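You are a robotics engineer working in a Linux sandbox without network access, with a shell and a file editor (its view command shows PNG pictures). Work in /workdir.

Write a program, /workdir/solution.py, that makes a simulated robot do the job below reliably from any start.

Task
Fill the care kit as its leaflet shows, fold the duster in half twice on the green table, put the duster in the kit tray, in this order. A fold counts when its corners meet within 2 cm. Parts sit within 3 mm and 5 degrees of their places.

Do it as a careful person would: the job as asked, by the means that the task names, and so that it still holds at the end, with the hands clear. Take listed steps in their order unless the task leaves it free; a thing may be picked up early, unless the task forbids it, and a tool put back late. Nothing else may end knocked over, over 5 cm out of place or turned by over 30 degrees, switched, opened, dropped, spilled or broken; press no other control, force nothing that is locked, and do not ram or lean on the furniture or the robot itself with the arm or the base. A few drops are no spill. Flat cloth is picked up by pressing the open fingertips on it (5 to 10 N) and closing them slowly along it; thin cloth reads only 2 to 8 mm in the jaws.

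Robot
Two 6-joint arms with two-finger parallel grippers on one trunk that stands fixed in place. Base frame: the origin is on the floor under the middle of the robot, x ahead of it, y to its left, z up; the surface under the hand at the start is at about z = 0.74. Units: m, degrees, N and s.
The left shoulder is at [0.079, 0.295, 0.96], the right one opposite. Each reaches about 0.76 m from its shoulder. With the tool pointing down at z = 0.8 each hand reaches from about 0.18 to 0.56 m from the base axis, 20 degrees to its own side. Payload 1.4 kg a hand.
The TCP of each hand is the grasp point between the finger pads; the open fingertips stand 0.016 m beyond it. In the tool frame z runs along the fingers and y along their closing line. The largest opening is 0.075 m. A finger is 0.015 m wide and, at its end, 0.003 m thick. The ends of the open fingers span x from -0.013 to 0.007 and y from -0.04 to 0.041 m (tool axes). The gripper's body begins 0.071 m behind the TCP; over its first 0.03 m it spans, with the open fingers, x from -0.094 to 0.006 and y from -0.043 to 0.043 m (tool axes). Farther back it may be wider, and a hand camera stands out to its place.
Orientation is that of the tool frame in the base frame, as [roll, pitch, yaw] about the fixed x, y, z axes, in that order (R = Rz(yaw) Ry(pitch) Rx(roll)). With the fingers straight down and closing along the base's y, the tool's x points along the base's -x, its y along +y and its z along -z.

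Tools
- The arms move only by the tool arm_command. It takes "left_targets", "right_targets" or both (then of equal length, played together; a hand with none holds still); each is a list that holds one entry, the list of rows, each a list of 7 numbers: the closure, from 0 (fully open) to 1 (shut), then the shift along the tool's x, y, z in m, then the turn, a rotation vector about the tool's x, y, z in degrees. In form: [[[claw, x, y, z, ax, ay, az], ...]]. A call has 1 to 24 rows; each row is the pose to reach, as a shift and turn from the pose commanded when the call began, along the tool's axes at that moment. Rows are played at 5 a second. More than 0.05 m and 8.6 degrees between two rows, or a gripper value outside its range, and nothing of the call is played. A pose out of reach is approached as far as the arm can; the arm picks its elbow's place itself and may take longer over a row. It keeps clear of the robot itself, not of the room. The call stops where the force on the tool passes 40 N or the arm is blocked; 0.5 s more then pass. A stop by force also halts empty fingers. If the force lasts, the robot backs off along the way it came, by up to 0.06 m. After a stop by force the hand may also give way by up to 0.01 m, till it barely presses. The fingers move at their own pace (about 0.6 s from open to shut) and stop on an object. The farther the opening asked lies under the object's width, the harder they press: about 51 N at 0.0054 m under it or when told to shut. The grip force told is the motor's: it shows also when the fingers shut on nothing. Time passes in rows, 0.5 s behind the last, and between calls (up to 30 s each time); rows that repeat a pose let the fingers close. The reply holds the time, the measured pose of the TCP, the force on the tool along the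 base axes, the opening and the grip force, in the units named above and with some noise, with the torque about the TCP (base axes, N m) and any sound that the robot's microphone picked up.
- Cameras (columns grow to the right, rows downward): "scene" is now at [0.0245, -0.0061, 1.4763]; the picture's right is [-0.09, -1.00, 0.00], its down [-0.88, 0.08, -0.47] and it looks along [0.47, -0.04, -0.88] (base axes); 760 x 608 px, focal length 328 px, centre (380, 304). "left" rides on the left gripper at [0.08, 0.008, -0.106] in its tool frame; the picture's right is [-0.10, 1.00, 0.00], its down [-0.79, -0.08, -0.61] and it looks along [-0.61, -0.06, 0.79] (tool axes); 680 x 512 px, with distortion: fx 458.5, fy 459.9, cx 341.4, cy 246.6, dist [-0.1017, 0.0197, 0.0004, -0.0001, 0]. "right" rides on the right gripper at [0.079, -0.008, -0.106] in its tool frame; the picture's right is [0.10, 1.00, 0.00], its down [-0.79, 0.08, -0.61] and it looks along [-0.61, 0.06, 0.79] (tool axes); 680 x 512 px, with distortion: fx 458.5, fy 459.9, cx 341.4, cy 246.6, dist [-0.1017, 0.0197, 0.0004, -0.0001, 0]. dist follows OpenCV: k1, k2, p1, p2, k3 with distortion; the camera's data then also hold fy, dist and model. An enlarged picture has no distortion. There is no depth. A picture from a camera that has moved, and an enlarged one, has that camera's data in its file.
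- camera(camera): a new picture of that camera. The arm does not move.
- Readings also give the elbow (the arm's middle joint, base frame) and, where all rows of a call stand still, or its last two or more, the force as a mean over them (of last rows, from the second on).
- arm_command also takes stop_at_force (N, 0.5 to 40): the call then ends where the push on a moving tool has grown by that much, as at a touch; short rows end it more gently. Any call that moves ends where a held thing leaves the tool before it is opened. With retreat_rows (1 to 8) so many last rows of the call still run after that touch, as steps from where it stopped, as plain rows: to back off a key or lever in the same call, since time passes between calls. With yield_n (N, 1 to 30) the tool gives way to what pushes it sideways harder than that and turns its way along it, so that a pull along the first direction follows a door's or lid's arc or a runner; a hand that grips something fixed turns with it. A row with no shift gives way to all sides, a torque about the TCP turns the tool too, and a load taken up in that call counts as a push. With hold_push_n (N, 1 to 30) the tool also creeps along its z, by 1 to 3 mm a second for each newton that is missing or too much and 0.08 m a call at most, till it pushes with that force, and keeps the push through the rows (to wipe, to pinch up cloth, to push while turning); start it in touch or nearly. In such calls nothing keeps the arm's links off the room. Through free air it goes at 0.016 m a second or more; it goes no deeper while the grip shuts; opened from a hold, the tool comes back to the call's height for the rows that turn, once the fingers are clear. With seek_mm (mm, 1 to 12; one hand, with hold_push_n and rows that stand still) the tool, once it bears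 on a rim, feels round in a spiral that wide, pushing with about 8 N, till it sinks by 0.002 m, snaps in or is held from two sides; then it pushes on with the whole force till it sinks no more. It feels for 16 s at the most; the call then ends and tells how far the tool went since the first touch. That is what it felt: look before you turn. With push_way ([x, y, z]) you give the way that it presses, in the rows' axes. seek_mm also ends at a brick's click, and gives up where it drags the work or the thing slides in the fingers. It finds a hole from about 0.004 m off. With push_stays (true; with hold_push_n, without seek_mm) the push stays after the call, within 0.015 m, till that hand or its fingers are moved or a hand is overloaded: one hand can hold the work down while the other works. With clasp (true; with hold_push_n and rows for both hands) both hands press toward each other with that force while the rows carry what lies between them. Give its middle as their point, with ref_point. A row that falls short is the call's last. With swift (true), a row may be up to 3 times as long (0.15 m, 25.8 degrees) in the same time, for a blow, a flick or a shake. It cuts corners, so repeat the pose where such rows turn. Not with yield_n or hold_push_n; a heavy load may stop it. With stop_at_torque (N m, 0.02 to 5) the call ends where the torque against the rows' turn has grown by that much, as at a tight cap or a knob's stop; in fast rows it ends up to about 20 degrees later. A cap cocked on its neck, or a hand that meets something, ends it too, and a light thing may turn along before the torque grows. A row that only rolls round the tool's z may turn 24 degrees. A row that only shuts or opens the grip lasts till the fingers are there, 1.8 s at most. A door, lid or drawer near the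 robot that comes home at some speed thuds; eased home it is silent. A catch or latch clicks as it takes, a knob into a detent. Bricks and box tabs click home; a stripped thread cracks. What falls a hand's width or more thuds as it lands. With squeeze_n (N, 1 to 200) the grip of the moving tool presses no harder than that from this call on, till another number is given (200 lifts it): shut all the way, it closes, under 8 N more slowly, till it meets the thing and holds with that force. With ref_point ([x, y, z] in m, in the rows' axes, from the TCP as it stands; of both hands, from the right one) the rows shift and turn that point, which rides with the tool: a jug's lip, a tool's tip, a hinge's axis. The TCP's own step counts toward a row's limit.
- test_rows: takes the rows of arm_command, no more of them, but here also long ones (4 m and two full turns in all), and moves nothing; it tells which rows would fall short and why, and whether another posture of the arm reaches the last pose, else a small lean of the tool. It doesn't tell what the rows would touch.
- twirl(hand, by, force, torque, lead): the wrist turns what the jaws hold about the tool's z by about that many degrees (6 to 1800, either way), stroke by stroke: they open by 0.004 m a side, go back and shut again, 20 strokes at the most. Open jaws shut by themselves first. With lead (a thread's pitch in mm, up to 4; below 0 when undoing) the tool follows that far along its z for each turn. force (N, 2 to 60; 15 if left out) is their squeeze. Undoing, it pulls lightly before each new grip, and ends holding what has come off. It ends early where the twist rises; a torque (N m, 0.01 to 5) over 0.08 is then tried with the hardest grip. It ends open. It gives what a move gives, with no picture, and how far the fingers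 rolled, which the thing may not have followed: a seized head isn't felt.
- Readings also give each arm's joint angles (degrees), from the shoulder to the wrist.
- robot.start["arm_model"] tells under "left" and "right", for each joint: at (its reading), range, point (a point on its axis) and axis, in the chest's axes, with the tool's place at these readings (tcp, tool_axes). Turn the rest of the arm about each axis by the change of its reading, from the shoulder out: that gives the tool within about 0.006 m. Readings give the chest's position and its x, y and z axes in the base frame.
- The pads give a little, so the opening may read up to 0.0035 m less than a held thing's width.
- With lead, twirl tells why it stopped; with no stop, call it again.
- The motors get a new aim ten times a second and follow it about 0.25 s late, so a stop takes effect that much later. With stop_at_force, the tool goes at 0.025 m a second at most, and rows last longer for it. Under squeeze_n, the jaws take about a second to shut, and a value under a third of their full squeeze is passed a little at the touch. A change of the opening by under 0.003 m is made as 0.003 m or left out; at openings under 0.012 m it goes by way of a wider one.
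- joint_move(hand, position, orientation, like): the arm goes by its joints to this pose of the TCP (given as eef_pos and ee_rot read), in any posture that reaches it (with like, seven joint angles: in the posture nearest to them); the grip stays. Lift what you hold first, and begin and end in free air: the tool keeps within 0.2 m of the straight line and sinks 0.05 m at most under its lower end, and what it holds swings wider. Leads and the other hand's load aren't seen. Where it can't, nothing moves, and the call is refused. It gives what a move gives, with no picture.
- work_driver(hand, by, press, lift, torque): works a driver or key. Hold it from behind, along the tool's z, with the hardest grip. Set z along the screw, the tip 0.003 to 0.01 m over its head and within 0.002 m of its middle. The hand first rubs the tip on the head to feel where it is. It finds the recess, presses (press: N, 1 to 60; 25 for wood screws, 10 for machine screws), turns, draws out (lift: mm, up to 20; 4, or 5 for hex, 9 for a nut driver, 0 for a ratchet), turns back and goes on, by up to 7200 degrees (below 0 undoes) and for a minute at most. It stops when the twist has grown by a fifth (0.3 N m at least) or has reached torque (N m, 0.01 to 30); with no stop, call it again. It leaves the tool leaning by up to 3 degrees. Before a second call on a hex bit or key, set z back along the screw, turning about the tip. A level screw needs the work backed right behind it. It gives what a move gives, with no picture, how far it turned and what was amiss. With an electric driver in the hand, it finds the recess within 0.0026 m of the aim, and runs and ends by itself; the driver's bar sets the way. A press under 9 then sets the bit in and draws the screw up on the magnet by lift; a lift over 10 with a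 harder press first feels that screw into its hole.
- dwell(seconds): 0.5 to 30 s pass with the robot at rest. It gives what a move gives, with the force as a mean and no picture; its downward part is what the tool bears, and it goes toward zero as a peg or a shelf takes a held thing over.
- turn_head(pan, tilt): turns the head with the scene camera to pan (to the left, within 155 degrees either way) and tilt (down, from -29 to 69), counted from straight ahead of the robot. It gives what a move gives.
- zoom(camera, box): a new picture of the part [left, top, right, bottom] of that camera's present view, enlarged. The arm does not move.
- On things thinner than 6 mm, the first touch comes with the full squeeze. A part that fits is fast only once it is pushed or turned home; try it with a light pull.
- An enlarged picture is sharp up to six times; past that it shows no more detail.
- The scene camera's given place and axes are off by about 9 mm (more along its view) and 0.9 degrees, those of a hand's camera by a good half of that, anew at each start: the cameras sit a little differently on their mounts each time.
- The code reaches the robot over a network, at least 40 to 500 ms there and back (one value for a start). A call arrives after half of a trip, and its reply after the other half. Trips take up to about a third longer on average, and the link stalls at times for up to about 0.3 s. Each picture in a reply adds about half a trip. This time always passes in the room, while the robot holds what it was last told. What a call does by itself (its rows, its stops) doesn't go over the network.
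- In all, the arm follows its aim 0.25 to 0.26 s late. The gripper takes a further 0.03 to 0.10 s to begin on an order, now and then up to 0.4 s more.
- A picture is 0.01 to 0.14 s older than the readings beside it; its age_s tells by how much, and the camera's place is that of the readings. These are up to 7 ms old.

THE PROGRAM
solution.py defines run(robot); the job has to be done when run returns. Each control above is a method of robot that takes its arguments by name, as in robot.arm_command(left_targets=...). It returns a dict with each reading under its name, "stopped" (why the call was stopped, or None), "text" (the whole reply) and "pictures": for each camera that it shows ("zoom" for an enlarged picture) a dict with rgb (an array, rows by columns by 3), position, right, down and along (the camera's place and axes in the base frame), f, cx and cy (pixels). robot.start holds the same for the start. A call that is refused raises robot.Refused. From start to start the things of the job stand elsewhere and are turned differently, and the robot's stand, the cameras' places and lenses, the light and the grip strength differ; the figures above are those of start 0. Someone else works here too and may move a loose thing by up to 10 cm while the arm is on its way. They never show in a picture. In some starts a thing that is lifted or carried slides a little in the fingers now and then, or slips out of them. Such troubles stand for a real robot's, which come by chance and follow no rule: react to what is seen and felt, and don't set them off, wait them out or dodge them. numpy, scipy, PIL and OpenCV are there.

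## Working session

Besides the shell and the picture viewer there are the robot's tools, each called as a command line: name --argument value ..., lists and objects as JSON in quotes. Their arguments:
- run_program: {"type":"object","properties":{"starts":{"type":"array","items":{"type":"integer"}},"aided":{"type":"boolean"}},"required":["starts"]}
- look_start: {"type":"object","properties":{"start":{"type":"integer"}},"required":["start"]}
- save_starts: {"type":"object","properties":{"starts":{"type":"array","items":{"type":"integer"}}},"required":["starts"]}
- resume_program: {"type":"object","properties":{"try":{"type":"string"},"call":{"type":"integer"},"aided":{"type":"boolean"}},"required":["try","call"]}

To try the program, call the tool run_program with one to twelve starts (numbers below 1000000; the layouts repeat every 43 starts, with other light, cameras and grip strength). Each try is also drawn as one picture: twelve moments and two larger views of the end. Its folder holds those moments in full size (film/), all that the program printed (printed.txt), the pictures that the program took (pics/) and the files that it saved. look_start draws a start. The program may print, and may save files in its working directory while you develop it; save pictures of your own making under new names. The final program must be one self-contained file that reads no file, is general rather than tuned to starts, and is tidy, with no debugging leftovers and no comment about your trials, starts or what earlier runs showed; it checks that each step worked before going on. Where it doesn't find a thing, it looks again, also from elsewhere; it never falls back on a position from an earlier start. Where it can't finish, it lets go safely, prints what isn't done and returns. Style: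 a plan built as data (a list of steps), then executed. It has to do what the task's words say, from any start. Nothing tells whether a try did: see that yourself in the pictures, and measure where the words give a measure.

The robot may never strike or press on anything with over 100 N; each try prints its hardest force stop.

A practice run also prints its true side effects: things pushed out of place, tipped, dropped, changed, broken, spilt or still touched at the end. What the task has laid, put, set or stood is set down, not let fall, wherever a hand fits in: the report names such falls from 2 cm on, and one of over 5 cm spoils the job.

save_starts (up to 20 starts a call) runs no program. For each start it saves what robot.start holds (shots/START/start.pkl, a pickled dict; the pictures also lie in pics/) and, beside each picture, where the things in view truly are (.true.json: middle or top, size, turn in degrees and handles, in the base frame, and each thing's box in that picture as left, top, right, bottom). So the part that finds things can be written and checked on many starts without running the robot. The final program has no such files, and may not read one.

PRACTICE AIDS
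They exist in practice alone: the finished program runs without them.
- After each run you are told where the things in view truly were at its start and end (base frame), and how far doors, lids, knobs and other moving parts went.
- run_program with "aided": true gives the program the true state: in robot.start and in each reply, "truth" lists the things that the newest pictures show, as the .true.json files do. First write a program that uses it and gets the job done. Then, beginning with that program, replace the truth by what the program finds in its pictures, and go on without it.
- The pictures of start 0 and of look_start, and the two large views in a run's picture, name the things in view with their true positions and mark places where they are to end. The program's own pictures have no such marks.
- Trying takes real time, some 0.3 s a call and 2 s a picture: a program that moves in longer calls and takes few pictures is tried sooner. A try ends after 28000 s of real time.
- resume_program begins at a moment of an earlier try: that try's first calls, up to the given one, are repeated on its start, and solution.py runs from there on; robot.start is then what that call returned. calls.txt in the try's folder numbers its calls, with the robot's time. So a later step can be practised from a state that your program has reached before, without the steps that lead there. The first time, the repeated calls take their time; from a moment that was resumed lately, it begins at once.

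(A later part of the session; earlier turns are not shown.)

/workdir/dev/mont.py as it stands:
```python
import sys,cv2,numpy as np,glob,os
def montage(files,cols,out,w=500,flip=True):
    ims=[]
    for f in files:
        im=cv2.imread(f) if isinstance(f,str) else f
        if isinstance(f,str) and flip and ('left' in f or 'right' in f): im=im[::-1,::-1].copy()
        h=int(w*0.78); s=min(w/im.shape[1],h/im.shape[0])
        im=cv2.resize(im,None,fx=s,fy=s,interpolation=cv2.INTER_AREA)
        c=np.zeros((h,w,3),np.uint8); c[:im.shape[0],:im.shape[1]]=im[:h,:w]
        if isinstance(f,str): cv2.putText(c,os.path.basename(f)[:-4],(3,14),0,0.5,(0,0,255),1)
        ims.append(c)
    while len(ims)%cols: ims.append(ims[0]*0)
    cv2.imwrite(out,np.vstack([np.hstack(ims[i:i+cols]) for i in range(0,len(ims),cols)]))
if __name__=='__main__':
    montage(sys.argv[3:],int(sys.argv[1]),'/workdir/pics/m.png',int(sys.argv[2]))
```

```bash
cd /workdir && cat src/c_view.py src/d_things.py src/g_cell.py; ls runs/036_start8 runs/036_start8/pics | head -80
```

```text
# ---------------------------------------------------------------- pictures

class View:
    """A picture and its camera. The columns of `axes` are right, down and along.

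    `tones` holds log brightness and the log ratios of red and of blue to green, less the colour cast.
    """

    def __init__(self, picture, cast=(0.0, 0.0)):
        self.rgb = np.asarray(picture["rgb"], np.float32)
        self.eye = np.array(picture["position"], float)
        self.axes = Rotation.from_matrix(np.array([picture[k] for k in ("right", "down", "along")]).T).as_matrix()
        self.focal = np.array([picture["f"], picture.get("fy", picture["f"])])
        self.centre = np.array([picture["cx"], picture["cy"]]) - 0.5
        self.lens = np.array(picture.get("dist", (0.0, 0.0)), float)[:2]
        self.size = np.array(self.rgb.shape[1::-1])
        self.smooth = cv2.GaussianBlur(self.rgb, (0, 0), 0.9)
        red, green, blue = np.log(cv2.GaussianBlur(self.rgb, (0, 0), 1.2) + 8).transpose(2, 0, 1)
        self.tones = np.dstack([green, red - green - cast[0], blue - green - cast[1]]).astype(np.float32)

    def placed(self, eye, axes):
        view = object.__new__(View)
        view.__dict__.update(self.__dict__, eye=eye, axes=axes)
        return view

    def nudged(self, x):
        """The same picture, its camera shifted and turned along its own axes."""
        return self.placed(self.eye + self.axes @ x[:3], self.axes @ turned(x[3:6]))

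    def bend(self, n):
        r2 = np.minimum((n * n).sum(-1, keepdims=True), 2.0)
        return 1 + self.lens[0] * r2 + self.lens[1] * r2 * r2

    def project(self, points):
        v = (np.asarray(points) - self.eye) @ self.axes
        n = v[..., :2] / np.maximum(v[..., 2:], 1e-3)
        return n * self.bend(n) * self.focal + self.centre

    def ray(self, pixels):
        n = seen = (np.asarray(pixels, float) - self.centre) / self.focal
        for _ in range(6):
            n = seen / self.bend(n)
        return np.concatenate([n, np.ones_like(n[..., :1])], -1) @ self.axes.T

    def on_plane(self, pixels, z):
        ray = self.ray(pixels)
        return self.eye + ray * (z - self.eye[2]) / np.minimum(ray[..., 2:], -1e-3)

    def shows(self, pixels, margin=2):
        return ((pixels >= margin) & (pixels < self.size - 1 - margin)).all(-1)

    def pixels_per_mm(self, point):
        return self.focal[0] * 1e-3 / ((point - self.eye) @ self.axes[:, 2])

    def normals(self, points, tangents):
        """Where edge points appear, and the direction across the edge there."""
        pixels = self.project(points)
        along = unit(self.project(points + tangents * 1e-4) - pixels)
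        return pixels, np.stack([-along[:, 1], along[:, 0]], 1)


def sample(image, pixels):
    """The image's values at a two-dimensional array of pixels."""
    pixels = np.clip(pixels, -1, 4000).astype(np.float32)
    parts = [cv2.remap(image, pixels[i:i + 30000], None, cv2.INTER_LINEAR, borderMode=cv2.BORDER_REPLICATE)
             for i in range(0, len(pixels), 30000)]
    return np.concatenate(parts).reshape(*pixels.shape[:2], -1)


def largest_patch(mask):
    count, labels, stats, _ = cv2.connectedComponentsWithStats(mask.astype(np.uint8))
    return labels == 1 + stats[1:, cv2.CC_STAT_AREA].argmax() if count > 1 else np.zeros(mask.shape, bool)


def border(mask):
    """The pixels round a mask's largest patch, in order."""
    contours = cv2.findContours(mask.astype(np.uint8), cv2.RETR_EXTERNAL, cv2.CHAIN_APPROX_NONE)[0]
    return max(contours, key=cv2.contourArea)[:, 0].astype(float) if contours else np.zeros((0, 2))


Edges = namedtuple("Edges", "index pixels normals")


def find_edges(view, points, tangents, reach, image=None, free=None):
    """For each point of a model edge, the strongest edge in the picture within `reach` pixels across it."""
    image = view.smooth if image is None else image
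    pixels, normals = view.normals(points, tangents)
    offsets = np.arange(-reach - 0.5, reach + 0.6, 0.5)
    profile = sample(image, pixels[:, None] + normals[:, None] * offsets[:, None])
    slope = norm(profile[:, 2:] - profile[:, :-2])
    peak = np.clip(slope.argmax(1), 1, slope.shape[1] - 2)
    before, top, after = (slope[np.arange(len(peak)), peak + k] for k in (-1, 0, 1))
    offset = offsets[peak + 1] + 0.25 * (before - after) / np.minimum(before - 2 * top + after, -1e-6)
    good = (top >= before) & (top >= after) & (top > 1.5) & view.shows(pixels, reach + 1)
    if free is not None:
        good &= sample(free, pixels[:, None])[:, 0, 0] > 0.5
    return Edges(np.flatnonzero(good), (pixels + normals * offset[:, None])[good], normals[good])


def misfit(view, points, edges):
    """How many pixels the model's points lie off the edges found for them."""
    return ((view.project(points[edges.index]) - edges.pixels) * edges.normals).sum(1)


def best_shift(view, points, tangents, reach, image=None, free=None):
    """The shift in pixels that lays a model's edges best on the picture's."""
    image = view.smooth if image is None else image
    pixels, normals = view.normals(points, tangents)
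    step = max(1.5, reach / 25)
    image = cv2.GaussianBlur(image, (0, 0), step / 1.5)
    steps = np.arange(-reach, reach + 0.1, step)
    shifts = np.stack(np.meshgrid(steps, steps), -1).reshape(-1, 1, 2)
    at = pixels + shifts
    across = norm(sample(image, at + normals * step) - sample(image, at - normals * step))
    along = norm(sample(image, at + normals[:, ::-1] * (step, -step)) - sample(image, at - normals[:, ::-1] * (step, -step)))
    worth = (across - along) / (across + along + 12) * view.shows(at)
    if free is not None:
        worth *= sample(free, at)[..., 0]
    return shifts[worth.sum(1).argmax(), 0]


# ---------------------------------------------------------------- table and duster

TABLE_SIZE = np.array([0.616, 0.897])
TABLE_TONE = np.array([-0.12, -0.12])
DUSTER_SIDE = 0.323
DUSTER_Z = TABLE_Z + 0.001


def colour_cast(view):
    """The camera's colour cast, judged by the green table top."""
    pixels = np.stack(np.meshgrid(*(np.arange(0, n, 4) for n in view.size)), -1)
    level, red, blue = view.tones[::4, ::4].transpose(2, 0, 1)
    spot = view.on_plane(pixels, TABLE_Z)
    table = ((np.abs(spot[..., 0] - 0.53) < 0.3) & (np.abs(spot[..., 1]) < 0.55) & (level > 4.2)
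             & (np.abs(red + blue + 0.26) < 0.09) & (np.abs(red - blue - 0.03) < 0.25))
    if table.sum() < 50:
        return np.zeros(2)
    return np.array([np.median(red[table]), np.median(blue[table])]) - TABLE_TONE


def greenness(view):
    """About 1 on the green table, lit or in shadow, and 0 on everything else."""
    red, blue = view.tones[..., 1], view.tones[..., 2]
    return np.clip((-red - blue - 0.09) / 0.1, 0, 1) * np.clip((0.22 - red + blue) / 0.1, 0, 1)


def yellowness(view):
    """About 1 on the yellow duster and 0 on the table, the tray and the robot."""
    red, blue = view.tones[..., 1], view.tones[..., 2]
    return np.clip((-blue - 0.27) / 0.14, 0, 1) * np.clip((-red - blue - 0.27) / 0.1, 0, 1)


def table_corners(place):
    signs = np.array([[-1, 1], [-1, -1], [1, -1], [1, 1]])
    corners = np.c_[signs * TABLE_SIZE / 2, np.zeros(4)] @ about_z(np.degrees(place[2])).T
    return corners + (place[0], place[1], TABLE_Z)


def table_edges(place, near_side=True):
    c = table_corners(place)
    return joined([segment(c[i], c[(i + 1) % 4], 80) for i in range(0 if near_side else 1, 4)])


def find_table(view):
    """The table's middle and turn, roughly, or None."""
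    cell, best = 0.005, (0.25, None)
    inner, outer = (np.round((TABLE_SIZE + grown) / cell / 2).astype(int) * 2 for grown in (0.0, 0.06))
    band = np.pad(np.pad(np.zeros(inner - 12), 6, constant_values=1), 6, constant_values=-1).astype(np.float32)
    grid = np.stack(np.meshgrid(np.arange(-0.1, 1.3, cell), np.arange(-0.9, 0.9, cell), [TABLE_Z], indexing="ij"), -1)[:, :, 0]
    for turn in range(-20, 21, 2):
        spots = grid @ about_z(turn).T
        score = cv2.matchTemplate(sample(greenness(view), view.project(spots))[..., 0], band, cv2.TM_CCORR)
        score /= (band > 0).sum()
        if score.max() > best[0]:
            row, column = np.array(np.unravel_index(score.argmax(), score.shape)) + outer // 2
            best = score.max(), np.r_[spots[row, column, :2], np.radians(turn)]
    return best[1]


def fit_table(wide, close, place):
    """Lays the table's rim on its pictures. Returns the table's place and the scene camera's mounting error.

    The robot's stand may hide the near side, so that side counts only at the end, and only where it agrees.
    """
    mean = np.r_[np.zeros(6), place]
    sigma = np.r_[0.005, 0.005, 0.009, [0.009] * 3, 0.1, 0.1, 0.1]
    x, green = mean, {id(view): greenness(view) for view in [wide] + close}
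    for views, reach, near_side in (([wide], 9, False), ([wide], 4, False), (close, 6, False), (close, 3, False),
                                    (close, 5, True), (close, 3, True)):
        points, tangents = table_edges(x[6:], near_side)
        seen = []
        for view in views:
            edges = find_edges(view.nudged(x), points, tangents, reach, green[id(view)] * 100)
            sides = edges.pixels[:, None] + edges.normals[:, None] * np.array([-7, -4, 4, 7])[:, None]
            across = sample(green[id(view)], sides)[..., 0] if len(sides) else np.zeros((0, 4))
            clean = (across[:, :2].min(1) > 0.7) & (across[:, 2:].max(1) < 0.4)
            seen.append((view, Edges(*(part[clean] for part in edges))))

        def residuals(x):
            points = table_edges(x[6:], near_side)[0]
            return np.concatenate([misfit(view.nudged(x), points, edges) for view, edges in seen])

        x = solve(residuals, x, mean, sigma, reach / 3)[0]
    return x[6:], x[:6], int((np.abs(residuals(x)) < 1).sum())


def duster_rim(view, z=DUSTER_Z):
    """The duster's outline on the table, anticlockwise with a point every 4 mm, or None."""
    mask = cv2.morphologyEx((yellowness(view) > 0.5).astype(np.uint8), cv2.MORPH_OPEN, np.ones((3, 3)))
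    pixels = border(mask)
    if len(pixels) < 100:
        return None
    points = ndimage.gaussian_filter1d(view.on_plane(pixels, z), 2, axis=0, mode="wrap")
    way = np.r_[0, np.cumsum(norm(np.diff(points, axis=0)))]
    points = np.stack([np.interp(np.arange(0, way[-1], 0.004), way, c) for c in points.T], 1)
    tangents = unit(np.roll(points, -1, 0) - np.roll(points, 1, 0))
    edges = find_edges(view, points, tangents, 3)
    points[edges.index] = view.on_plane(edges.pixels, z)
    return points, tangents



def duster_corners(rim):
    """The four corners on an outline: near left, near right, far right, far left."""
    points = rim[0]
    turn = (cv2.minAreaRect((points[:, :2] * 1000).astype(np.float32))[2] + 45) % 90 - 45
    corners = []
    for way in (135, 225, 315, 45):
        tip = (points @ about_z(turn + way)[:, 0]).argmax()
        sides = [points[(tip + sign * np.arange(2, 7)) % len(points), :2] for sign in (-1, 1)]
        normals = np.array([np.linalg.svd(side - side.mean(0))[2][1] for side in sides])
        offsets = [normal @ (side.mean(0) - points[tip, :2]) for normal, side in zip(normals, sides)]
        step = np.linalg.lstsq(normals, offsets, rcond=0.3)[0]
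        corners.append(points[tip] + np.r_[step, 0.0] * (norm(step) < 0.006))
    return np.array(corners)


def fingertip_pixels(view, expected):
    """Where the two dark fingertips end in a picture that has the duster behind them, or None."""
    level, tips = view.smooth.max(2), []
    for column, row in expected.astype(int):
        left, top = max(column - 110, 0), max(row - 110, 0)
        window = level[top:row + 130, left:column + 110]
        dark, light = np.percentile(window, 3), np.median(window[:40])
        rows, columns = np.nonzero(largest_patch(window < (2 * dark + light) / 3))
        if light < 1.7 * dark or len(rows) < 500 or rows.min() < 5:
            return None
        tips.append([left + columns[rows <= rows.min() + 4].mean(), top + rows.min() - 1.0])
    return np.array(tips)


def contrast(view):
    """The picture as colour more than brightness, so that shadows count for little."""
    return view.tones * np.float32([25, 150, 150])


def fit_edges(view, prior, edges, free, least=40):
    """The nudge that lays known edges on a picture and its covariance, or None if too few of them match."""
    colours = contrast(view)
    wander = view.focal[0] * np.sqrt(np.trace(prior[3:, 3:]) + np.trace(prior[:3, :3]) / 0.3 ** 2)
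    x = np.zeros(6)
    if wander > 15:
        shift = best_shift(view, *edges, min(3 * wander, 90), colours, free)
        x[3:5] = shift[::-1] * (1, -1) / view.focal
    for reach in [r for r in (20, 13, 9) if r < 2 * wander] + [6, 4, 3]:
        found = find_edges(view.nudged(x), *edges, reach, colours if reach > 4 else None, free)
        x, spread = solve(lambda x: misfit(view.nudged(x), edges[0], found), x, np.zeros(6), prior, reach / 3)
    matching = (np.abs(misfit(view.nudged(x), edges[0], found)) < 1.2).sum()
    if matching < max(least, 0.6 * len(found.index)):
        return None
    return x, np.linalg.inv((np.linalg.inv(spread) + 7 * np.linalg.inv(prior)) / 8)


# ---------------------------------------------------------------- the workplace

HEAD_TILT = 54
# Where each hand looks at the duster from: ahead and outward of its middle, height, turn and lean.
SIGHTS = ((-0.10, 0.04, 0.97, 0, 0), (-0.03, 0.0, 0.93, 35, 10), (-0.14, 0.10, 0.89, 0, 28), (0.03, 0.10, 0.90, -30, 20),
          (0.08, 0.03, 0.88, 0, 30), (-0.06, -0.10, 0.88, 0, 14), (-0.10, 0.02, 0.88, -35, 4))


class Cell(Body):
    """The robot with what it knows of its table."""

    def __init__(self, robot):
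        super().__init__(robot)
        self.head = self.table = self.rim = None
        self.mount, self.casts = np.zeros(6), {}

    def from_head(self, at=None, half_width=0.28):
        """A picture from the head, whole or enlarged about a point."""
        box = None
        if at is not None:
            half = np.array([1.0, 0.8]) * half_width * 1000 * self.head.pixels_per_mm(at)
            middle = np.clip(self.head.project(at), half, self.head.size - half)
            box = np.r_[middle - half, middle + half]
        return View(self.picture("scene", box), self.casts["scene"]).nudged(self.mount)

    def from_hand(self, arm, box=None):
        """A picture from a hand, in the place that its readings give."""
        return View(self.picture(arm.name, box), self.casts.get(arm.name, (0.0, 0.0)))

    def survey_table(self):
        for arm in self.arms:
            self.park(arm)
        for pan, tilt in ((0, HEAD_TILT), (0, HEAD_TILT + 8), (10, HEAD_TILT), (-10, HEAD_TILT)):
            self.call("turn_head", pan=pan, tilt=tilt)
            picture = self.picture("scene")
            self.casts["scene"] = colour_cast(View(picture))
            self.head, self.mount = View(picture, self.casts["scene"]), np.zeros(6)
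            place = find_table(self.head)
            if place is None:
                continue
            close = [self.from_head(at_height(place, TABLE_Z) + (x, y, 0)) for x in (-0.16, 0.16) for y in (0.25, -0.25)]
            self.table, self.mount, matching = fit_table(self.head, close, place)
            if matching > 120:
                self.head = self.head.nudged(self.mount)
                return
        raise Trouble("the green table was not found")

    def survey_duster(self):
        rim = duster_rim(self.from_head())
        if rim is None:
            raise Trouble("the duster was not found")
        self.rim = duster_rim(self.from_head(rim[0].mean(0), 0.27))

    def landmarks(self):
        points, tangents = table_edges(self.table)
        open_side = (points[:, 0] < self.table[0]) | (points[:, 1] > self.table[1] + 0.2)
        return joined([self.rim, (points[open_side], tangents[open_side])])

    def sight(self, arm):
        """A picture from a hand, from which its arm learns where it truly is. None if nothing known is in it."""
        return arm.learn(self.from_hand(arm),
                         lambda view, prior: fit_edges(view, prior, self.landmarks(), arm.free_of_hand(view)))

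    def find_fingertips(self, arm):
        middle = self.rim[0].mean(0)
        for height, back in ((0.88, 0.08), (0.91, 0.1), (0.86, 0.04)):
            self.travel(arm, leaning(arm, np.zeros(3), at_height(middle - back * unit(flat(middle - arm.base)), height)))
            view = self.from_hand(arm, (150, 66, 530, 352))
            pixels = fingertip_pixels(view, view.project(arm.reading.outward(TIP_CORNERS)))
            if pixels is not None:
                return arm.learn_tips(view, pixels)
        raise Trouble(f"the {arm.name} fingertips could not be made out")

    def calibrate(self, arm):
        self.grip([arm], WIDEST)
        self.find_fingertips(arm)
        middle, seen = flat(self.rim[0].mean(0)), 0
        for ahead, outward, height, turn, lean in SIGHTS:
            pose = leaning(arm, np.zeros(3), middle + (ahead, outward * arm.side, height), turn * arm.side, lean)
            if pose is not None:
                self.travel(arm, pose)
                seen += self.sight(arm) is not None
        self.park(arm)
        if seen < 4:
            raise Trouble(f"the {arm.name} hand's camera did not recognise the table")

runs/036_start8:
calls.txt
film
film.png
log.txt
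pics
printed.txt
replies.txt
solution.py

runs/036_start8/pics:
000_left.json
000_left.png
000_right.json
000_right.png
000_scene.json
000_scene.png
005_zoom.json
005_zoom.png
020_zoom.json
020_zoom.png
023_zoom.json
023_zoom.png
031_zoom.json
031_zoom.png
032_scene.json
032_scene.png
033_zoom.json
033_zoom.png
048_zoom.json
048_zoom.png
049_scene.json
049_scene.png
050_zoom.json
050_zoom.png
051_zoom.json
051_zoom.png
062_zoom.json
062_zoom.png
068_zoom.json
068_zoom.png
069_zoom.json
069_zoom.png
072_zoom.json
072_zoom.png
074_zoom.json
074_zoom.png
079_zoom.json
079_zoom.png
082_zoom.json
082_zoom.png
085_zoom.json
085_zoom.png
087_zoom.json
087_zoom.png
093_zoom.json
093_zoom.png
094_scene.json
094_scene.png
095_zoom.json
095_zoom.png
096_zoom.json
096_zoom.png
107_zoom.json
107_zoom.png
110_zoom.json
110_zoom.png
115_zoom.json
115_zoom.png
116_zoom.json
116_zoom.png
120_zoom.json
120_zoom.png
125_zoom.json
125_zoom.png
130_zoom.json
130_zoom.png
```

```bash
cd /workdir && python3 dev/mont.py 5 360 runs/036_start8/pics/{068,074,079,082,085,087,093,095,107,110,115,116,120,125,130}_zoom.png
```

```text
(no output)
```

View /workdir/pics/m.png

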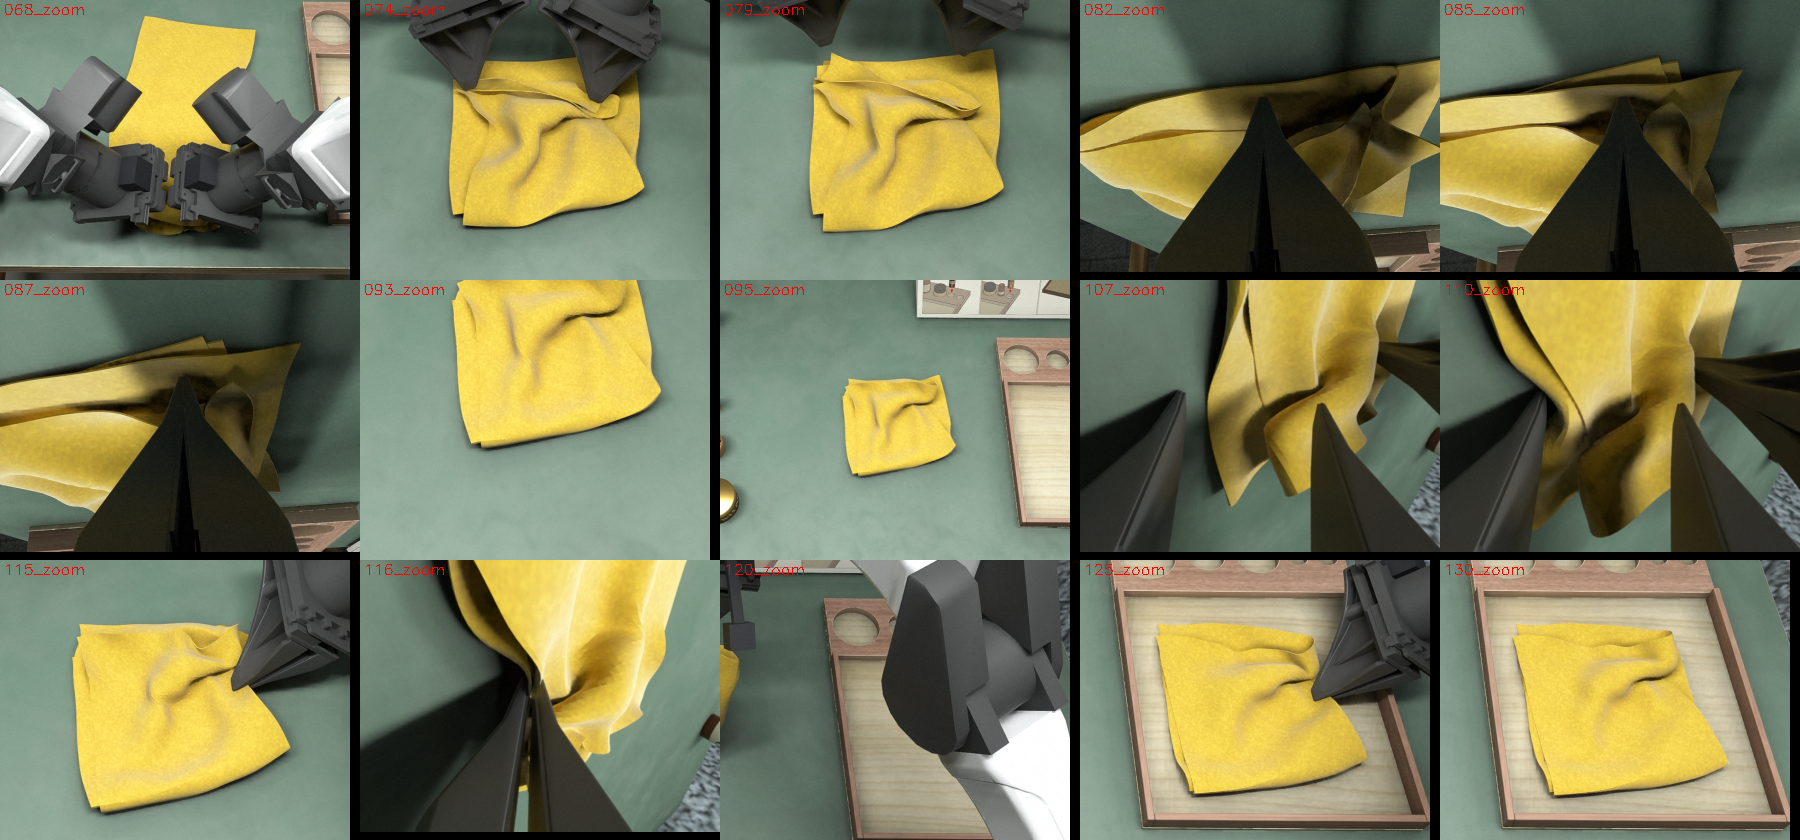

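```bash
cd /workdir && grep -n -B3 -A6 "passed its limit" runs/036_start26/replies.txt | cut -c1-420 | head -40; grep -n "spinplan\|spun\|GAPS\|fold1" runs/036_start26/log.txt runs/036_start8/log.txt; grep -B1 -A2 "passed its limit" runs/036_start20/replies.txt | cut -c1-500; python3 dev/mont.py 4 450 runs/036_start26/film/*.png | tail -1; ls runs/036_start26/film; cat dev/xe.py | head -32
```

```text
565-chest axes: [[1.0, 0.0, 0.0001], [0.0, 1.0, -0.0001], [-0.0001, 0.0001, 1.0]]
566-head pan, tilt: [0.0, 54.1]
567-stops so far: 1, the hardest at 65 N
568:stopped in row 4 (right hand): the force on the tool passed its limit at 65 N (the readings are from after the stop); the commanded pose is now the measured one
569-#31 arm_command {'left_targets': 7, 'right_targets': 7, 'hold_push_n': 3, 'push_way': [0.3551020946897593, 0.016287187408246265, 0.9345798306476787]}
570-t: 75.6
571-left_eef_pos: [0.3167, -0.1501, 0.7731]
572-left_ee_rot: [-178.2, 21.2, 103.1]
573-left_ft_force: [1.6, -1.3, 1.6]
574-left_mean force: [-0.5, 0.53, 0.7]
--
1095-chest axes: [[1.0, 0.0, 0.0], [0.0, 1.0, 0.0], [0.0, 0.0, 1.0]]
1096-head pan, tilt: [0.0, 54.1]
1097-stops so far: 2, the hardest at 65 N
1098:stopped in row 9 (right hand): the force on the tool passed its limit at 40 N (the readings are from after the stop); the commanded pose is now the measured one
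1099-#63 zoom {'camera': 'left', 'box': [130, 60, 550, 376]}
1100-#64 arm_command {'left_targets': 3, 'right_targets': 3}
1101-t: 145.3
1102-left_eef_pos: [0.3174, -0.0298, 0.8156]
1103-left_ee_rot: [-164.5, 26.0, 69.3]
1104-left_ft_force: [-0.6, -0.3, -0.9]
runs/036_start26/log.txt:8:fold1 [[360, -90, 1], [281, -306, 29], [275, -326, 29], [363, -107, 2]] top 0.804 open 0.4
runs/036_start26/log.txt:9:GAPS [-3.2, 17.0] [5.8, 20.1]
runs/036_start26/log.txt:10: spinplan [[(57, 22), (-3, 22)], [(14, 22), (66, 22)], [(66, 22), (50, 22)]]
runs/036_start26/log.txt:11: spun None [14.0, 27.5] [[5.4, -16.1, -0.4], [-11.8, -8.8, 15.0]]
runs/036_start26/log.txt:13:GAPS [-14.0, 1.8] [9.8, 21.1] angle -73 len 152.3
runs/036_start8/log.txt:8:fold1 [[467, 182, 1], [467, -142, 1], [468, -144, 2], [464, 173, 2]] top 0.756 open 0.53
runs/036_start8/log.txt:9:GAPS [3.0, 9.0] [-1.0, 2.0]
runs/036_start8/log.txt:10: spinplan [[(66, 22), (66, 22)], [(66, 22), (66, 22)], [(66, 22), (35, 22)]]
runs/036_start8/log.txt:11: spun None [1.1, -0.4] [[4.2, -0.7, 1.1], [-0.5, 1.8, 0.3]]
runs/036_start8/log.txt:13:GAPS [-6.0, 4.0] [-3.0, -2.0] angle -5 len 319.1
stops so far: 1, the hardest at 40 N
stopped in row 2 (right hand): the force on the tool passed its limit at 40 N (the readings are from after the stop); the commanded pose is now the measured one
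#85 arm_command {'left_targets': 5}
t: 186.6
00_0s.png
01_21s.png
02_33s.png
03_50s.png
04_60s.png
05_81s.png
06_94s.png
07_117s.png
08_135s.png
09_157s.png
10_175s.png
11_205s.png
CLAMP=np.array([-.003,0,.016])
def spin3(c,offset=15,r=.10,force=3,stretch=.002,rows=22,dy=.05,gx=.185):
    M,u,K=rect(c); u=u*np.sign(u[1]); h=bearing(u); G=np.array([c.table[0]-.308+gx,max(0.,c.table[1]+dy),TABLE_Z])
    def at(k): return {a:M+(G-M)*np.clip(2*k-1,0,1)+a.side*dirv(h*(1-k)+offset)*(r+stretch*k) for a in c.arms}
    def path(k):
        P={}
        for a,p in at(k).items():
            head=.45*a.heading_to(p)-.55*90*a.side
            P[a]=next((q for q in (tip_pose(p,head,l) for l in range(22,50)) if a.reaches(q,.02)),tip_pose(p,head,50))
        return P
    P=path(0); c.grip(c.arms,0)
    for a,p in P.items(): c.travel(a,p.shifted(UP*.03),height=.84)
    c.move({a:[p.shifted(UP*.006)] for a,p in P.items()},step=.01); pw=np.mean([a.reading.axes.T@-UP for a in P],0).tolist()
    c.grip(list(P),0,7,hold_push_n=force,push_way=pw); dz={a:(a.pose.outward(TIP)-P[a].outward(TIP))[2] for a in P}
    W=[path(k) for k in np.linspace(0,1,rows+1)[1:]]; W+=W[-1:]*2
    c.play({a:[(a.aim(w[a].shifted(UP*dz[a])),0) for w in W] for a in P},limp=True,hold_push_n=force,push_way=pw)
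    c.move({a:[a.pose.shifted(UP*.04)] for a in P},step=.01); clear(c,list(P))
    C=cloth(c,'turned'); print('GAPS',mm(C[0]-C[3])[:2],mm(C[1]-C[2])[:2],'angle',round(bearing(C[0]+C[3]-C[1]-C[2])),'len',mm(norm(C[1]-C[0]))); return C,np.array([0,1.,0])
def scoop_axes(u,theta): return turned(np.cross(u,UP)*np.radians(theta))@attitude(bearing(u)-90,0)
def arch(c,poses,widths,force=9,slow=2):
    arms=list(poses)
    for a,p in poses.items(): c.grip([a],widths[a][0]); c.travel(a,p.shifted(-p.axes[:,2]*.04),height=.84)
    low={a:p.shifted(UP*.009) for a,p in poses.items()}
    c.move({a:[p] for a,p in low.items()},step=.01); c.settle(low)
    way=np.mean([a.reading.axes.T@-UP for a in poses],0).tolist(); off=lambda:[mm(a.pose.outward(TIP)-p.outward(TIP)) for a,p in poses.items()]
    c.play({a:[(a.reading,a.opening)]*6 for a in arms},hold_push_n=force,push_way=way); A=off()
    n=int(min(w0-w1 for w0,w1 in widths.values())/.0032)
    c.play({a:[(a.reading,x) for x in np.repeat(np.linspace(*widths[a],n+1)[1:],slow).tolist()+[widths[a][1]]] for a in arms},limp=True,hold_push_n=force,push_way=way)
    print(' pressed',A,'ridge',off(),[a.width for a in arms]); return {a:a.pose.outward(TIP) for a in arms}
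def scoop(c,a,E,u,theta=42,w=.05,depth=.022,floor=TABLE_Z):
    c.move({a:[a.pose.shifted(UP*.012),a.pose.shifted(UP*.05-u*.02)]},step=.008,limp=True); c.grip([a],w)
    P=placing(CLAMP,at_height(E+u*depth,floor+.0015+(w/2+.0035)*np.sin(np.radians(theta))),scoop_axes(u,theta)); out=P.shifted(-u*.028)
```

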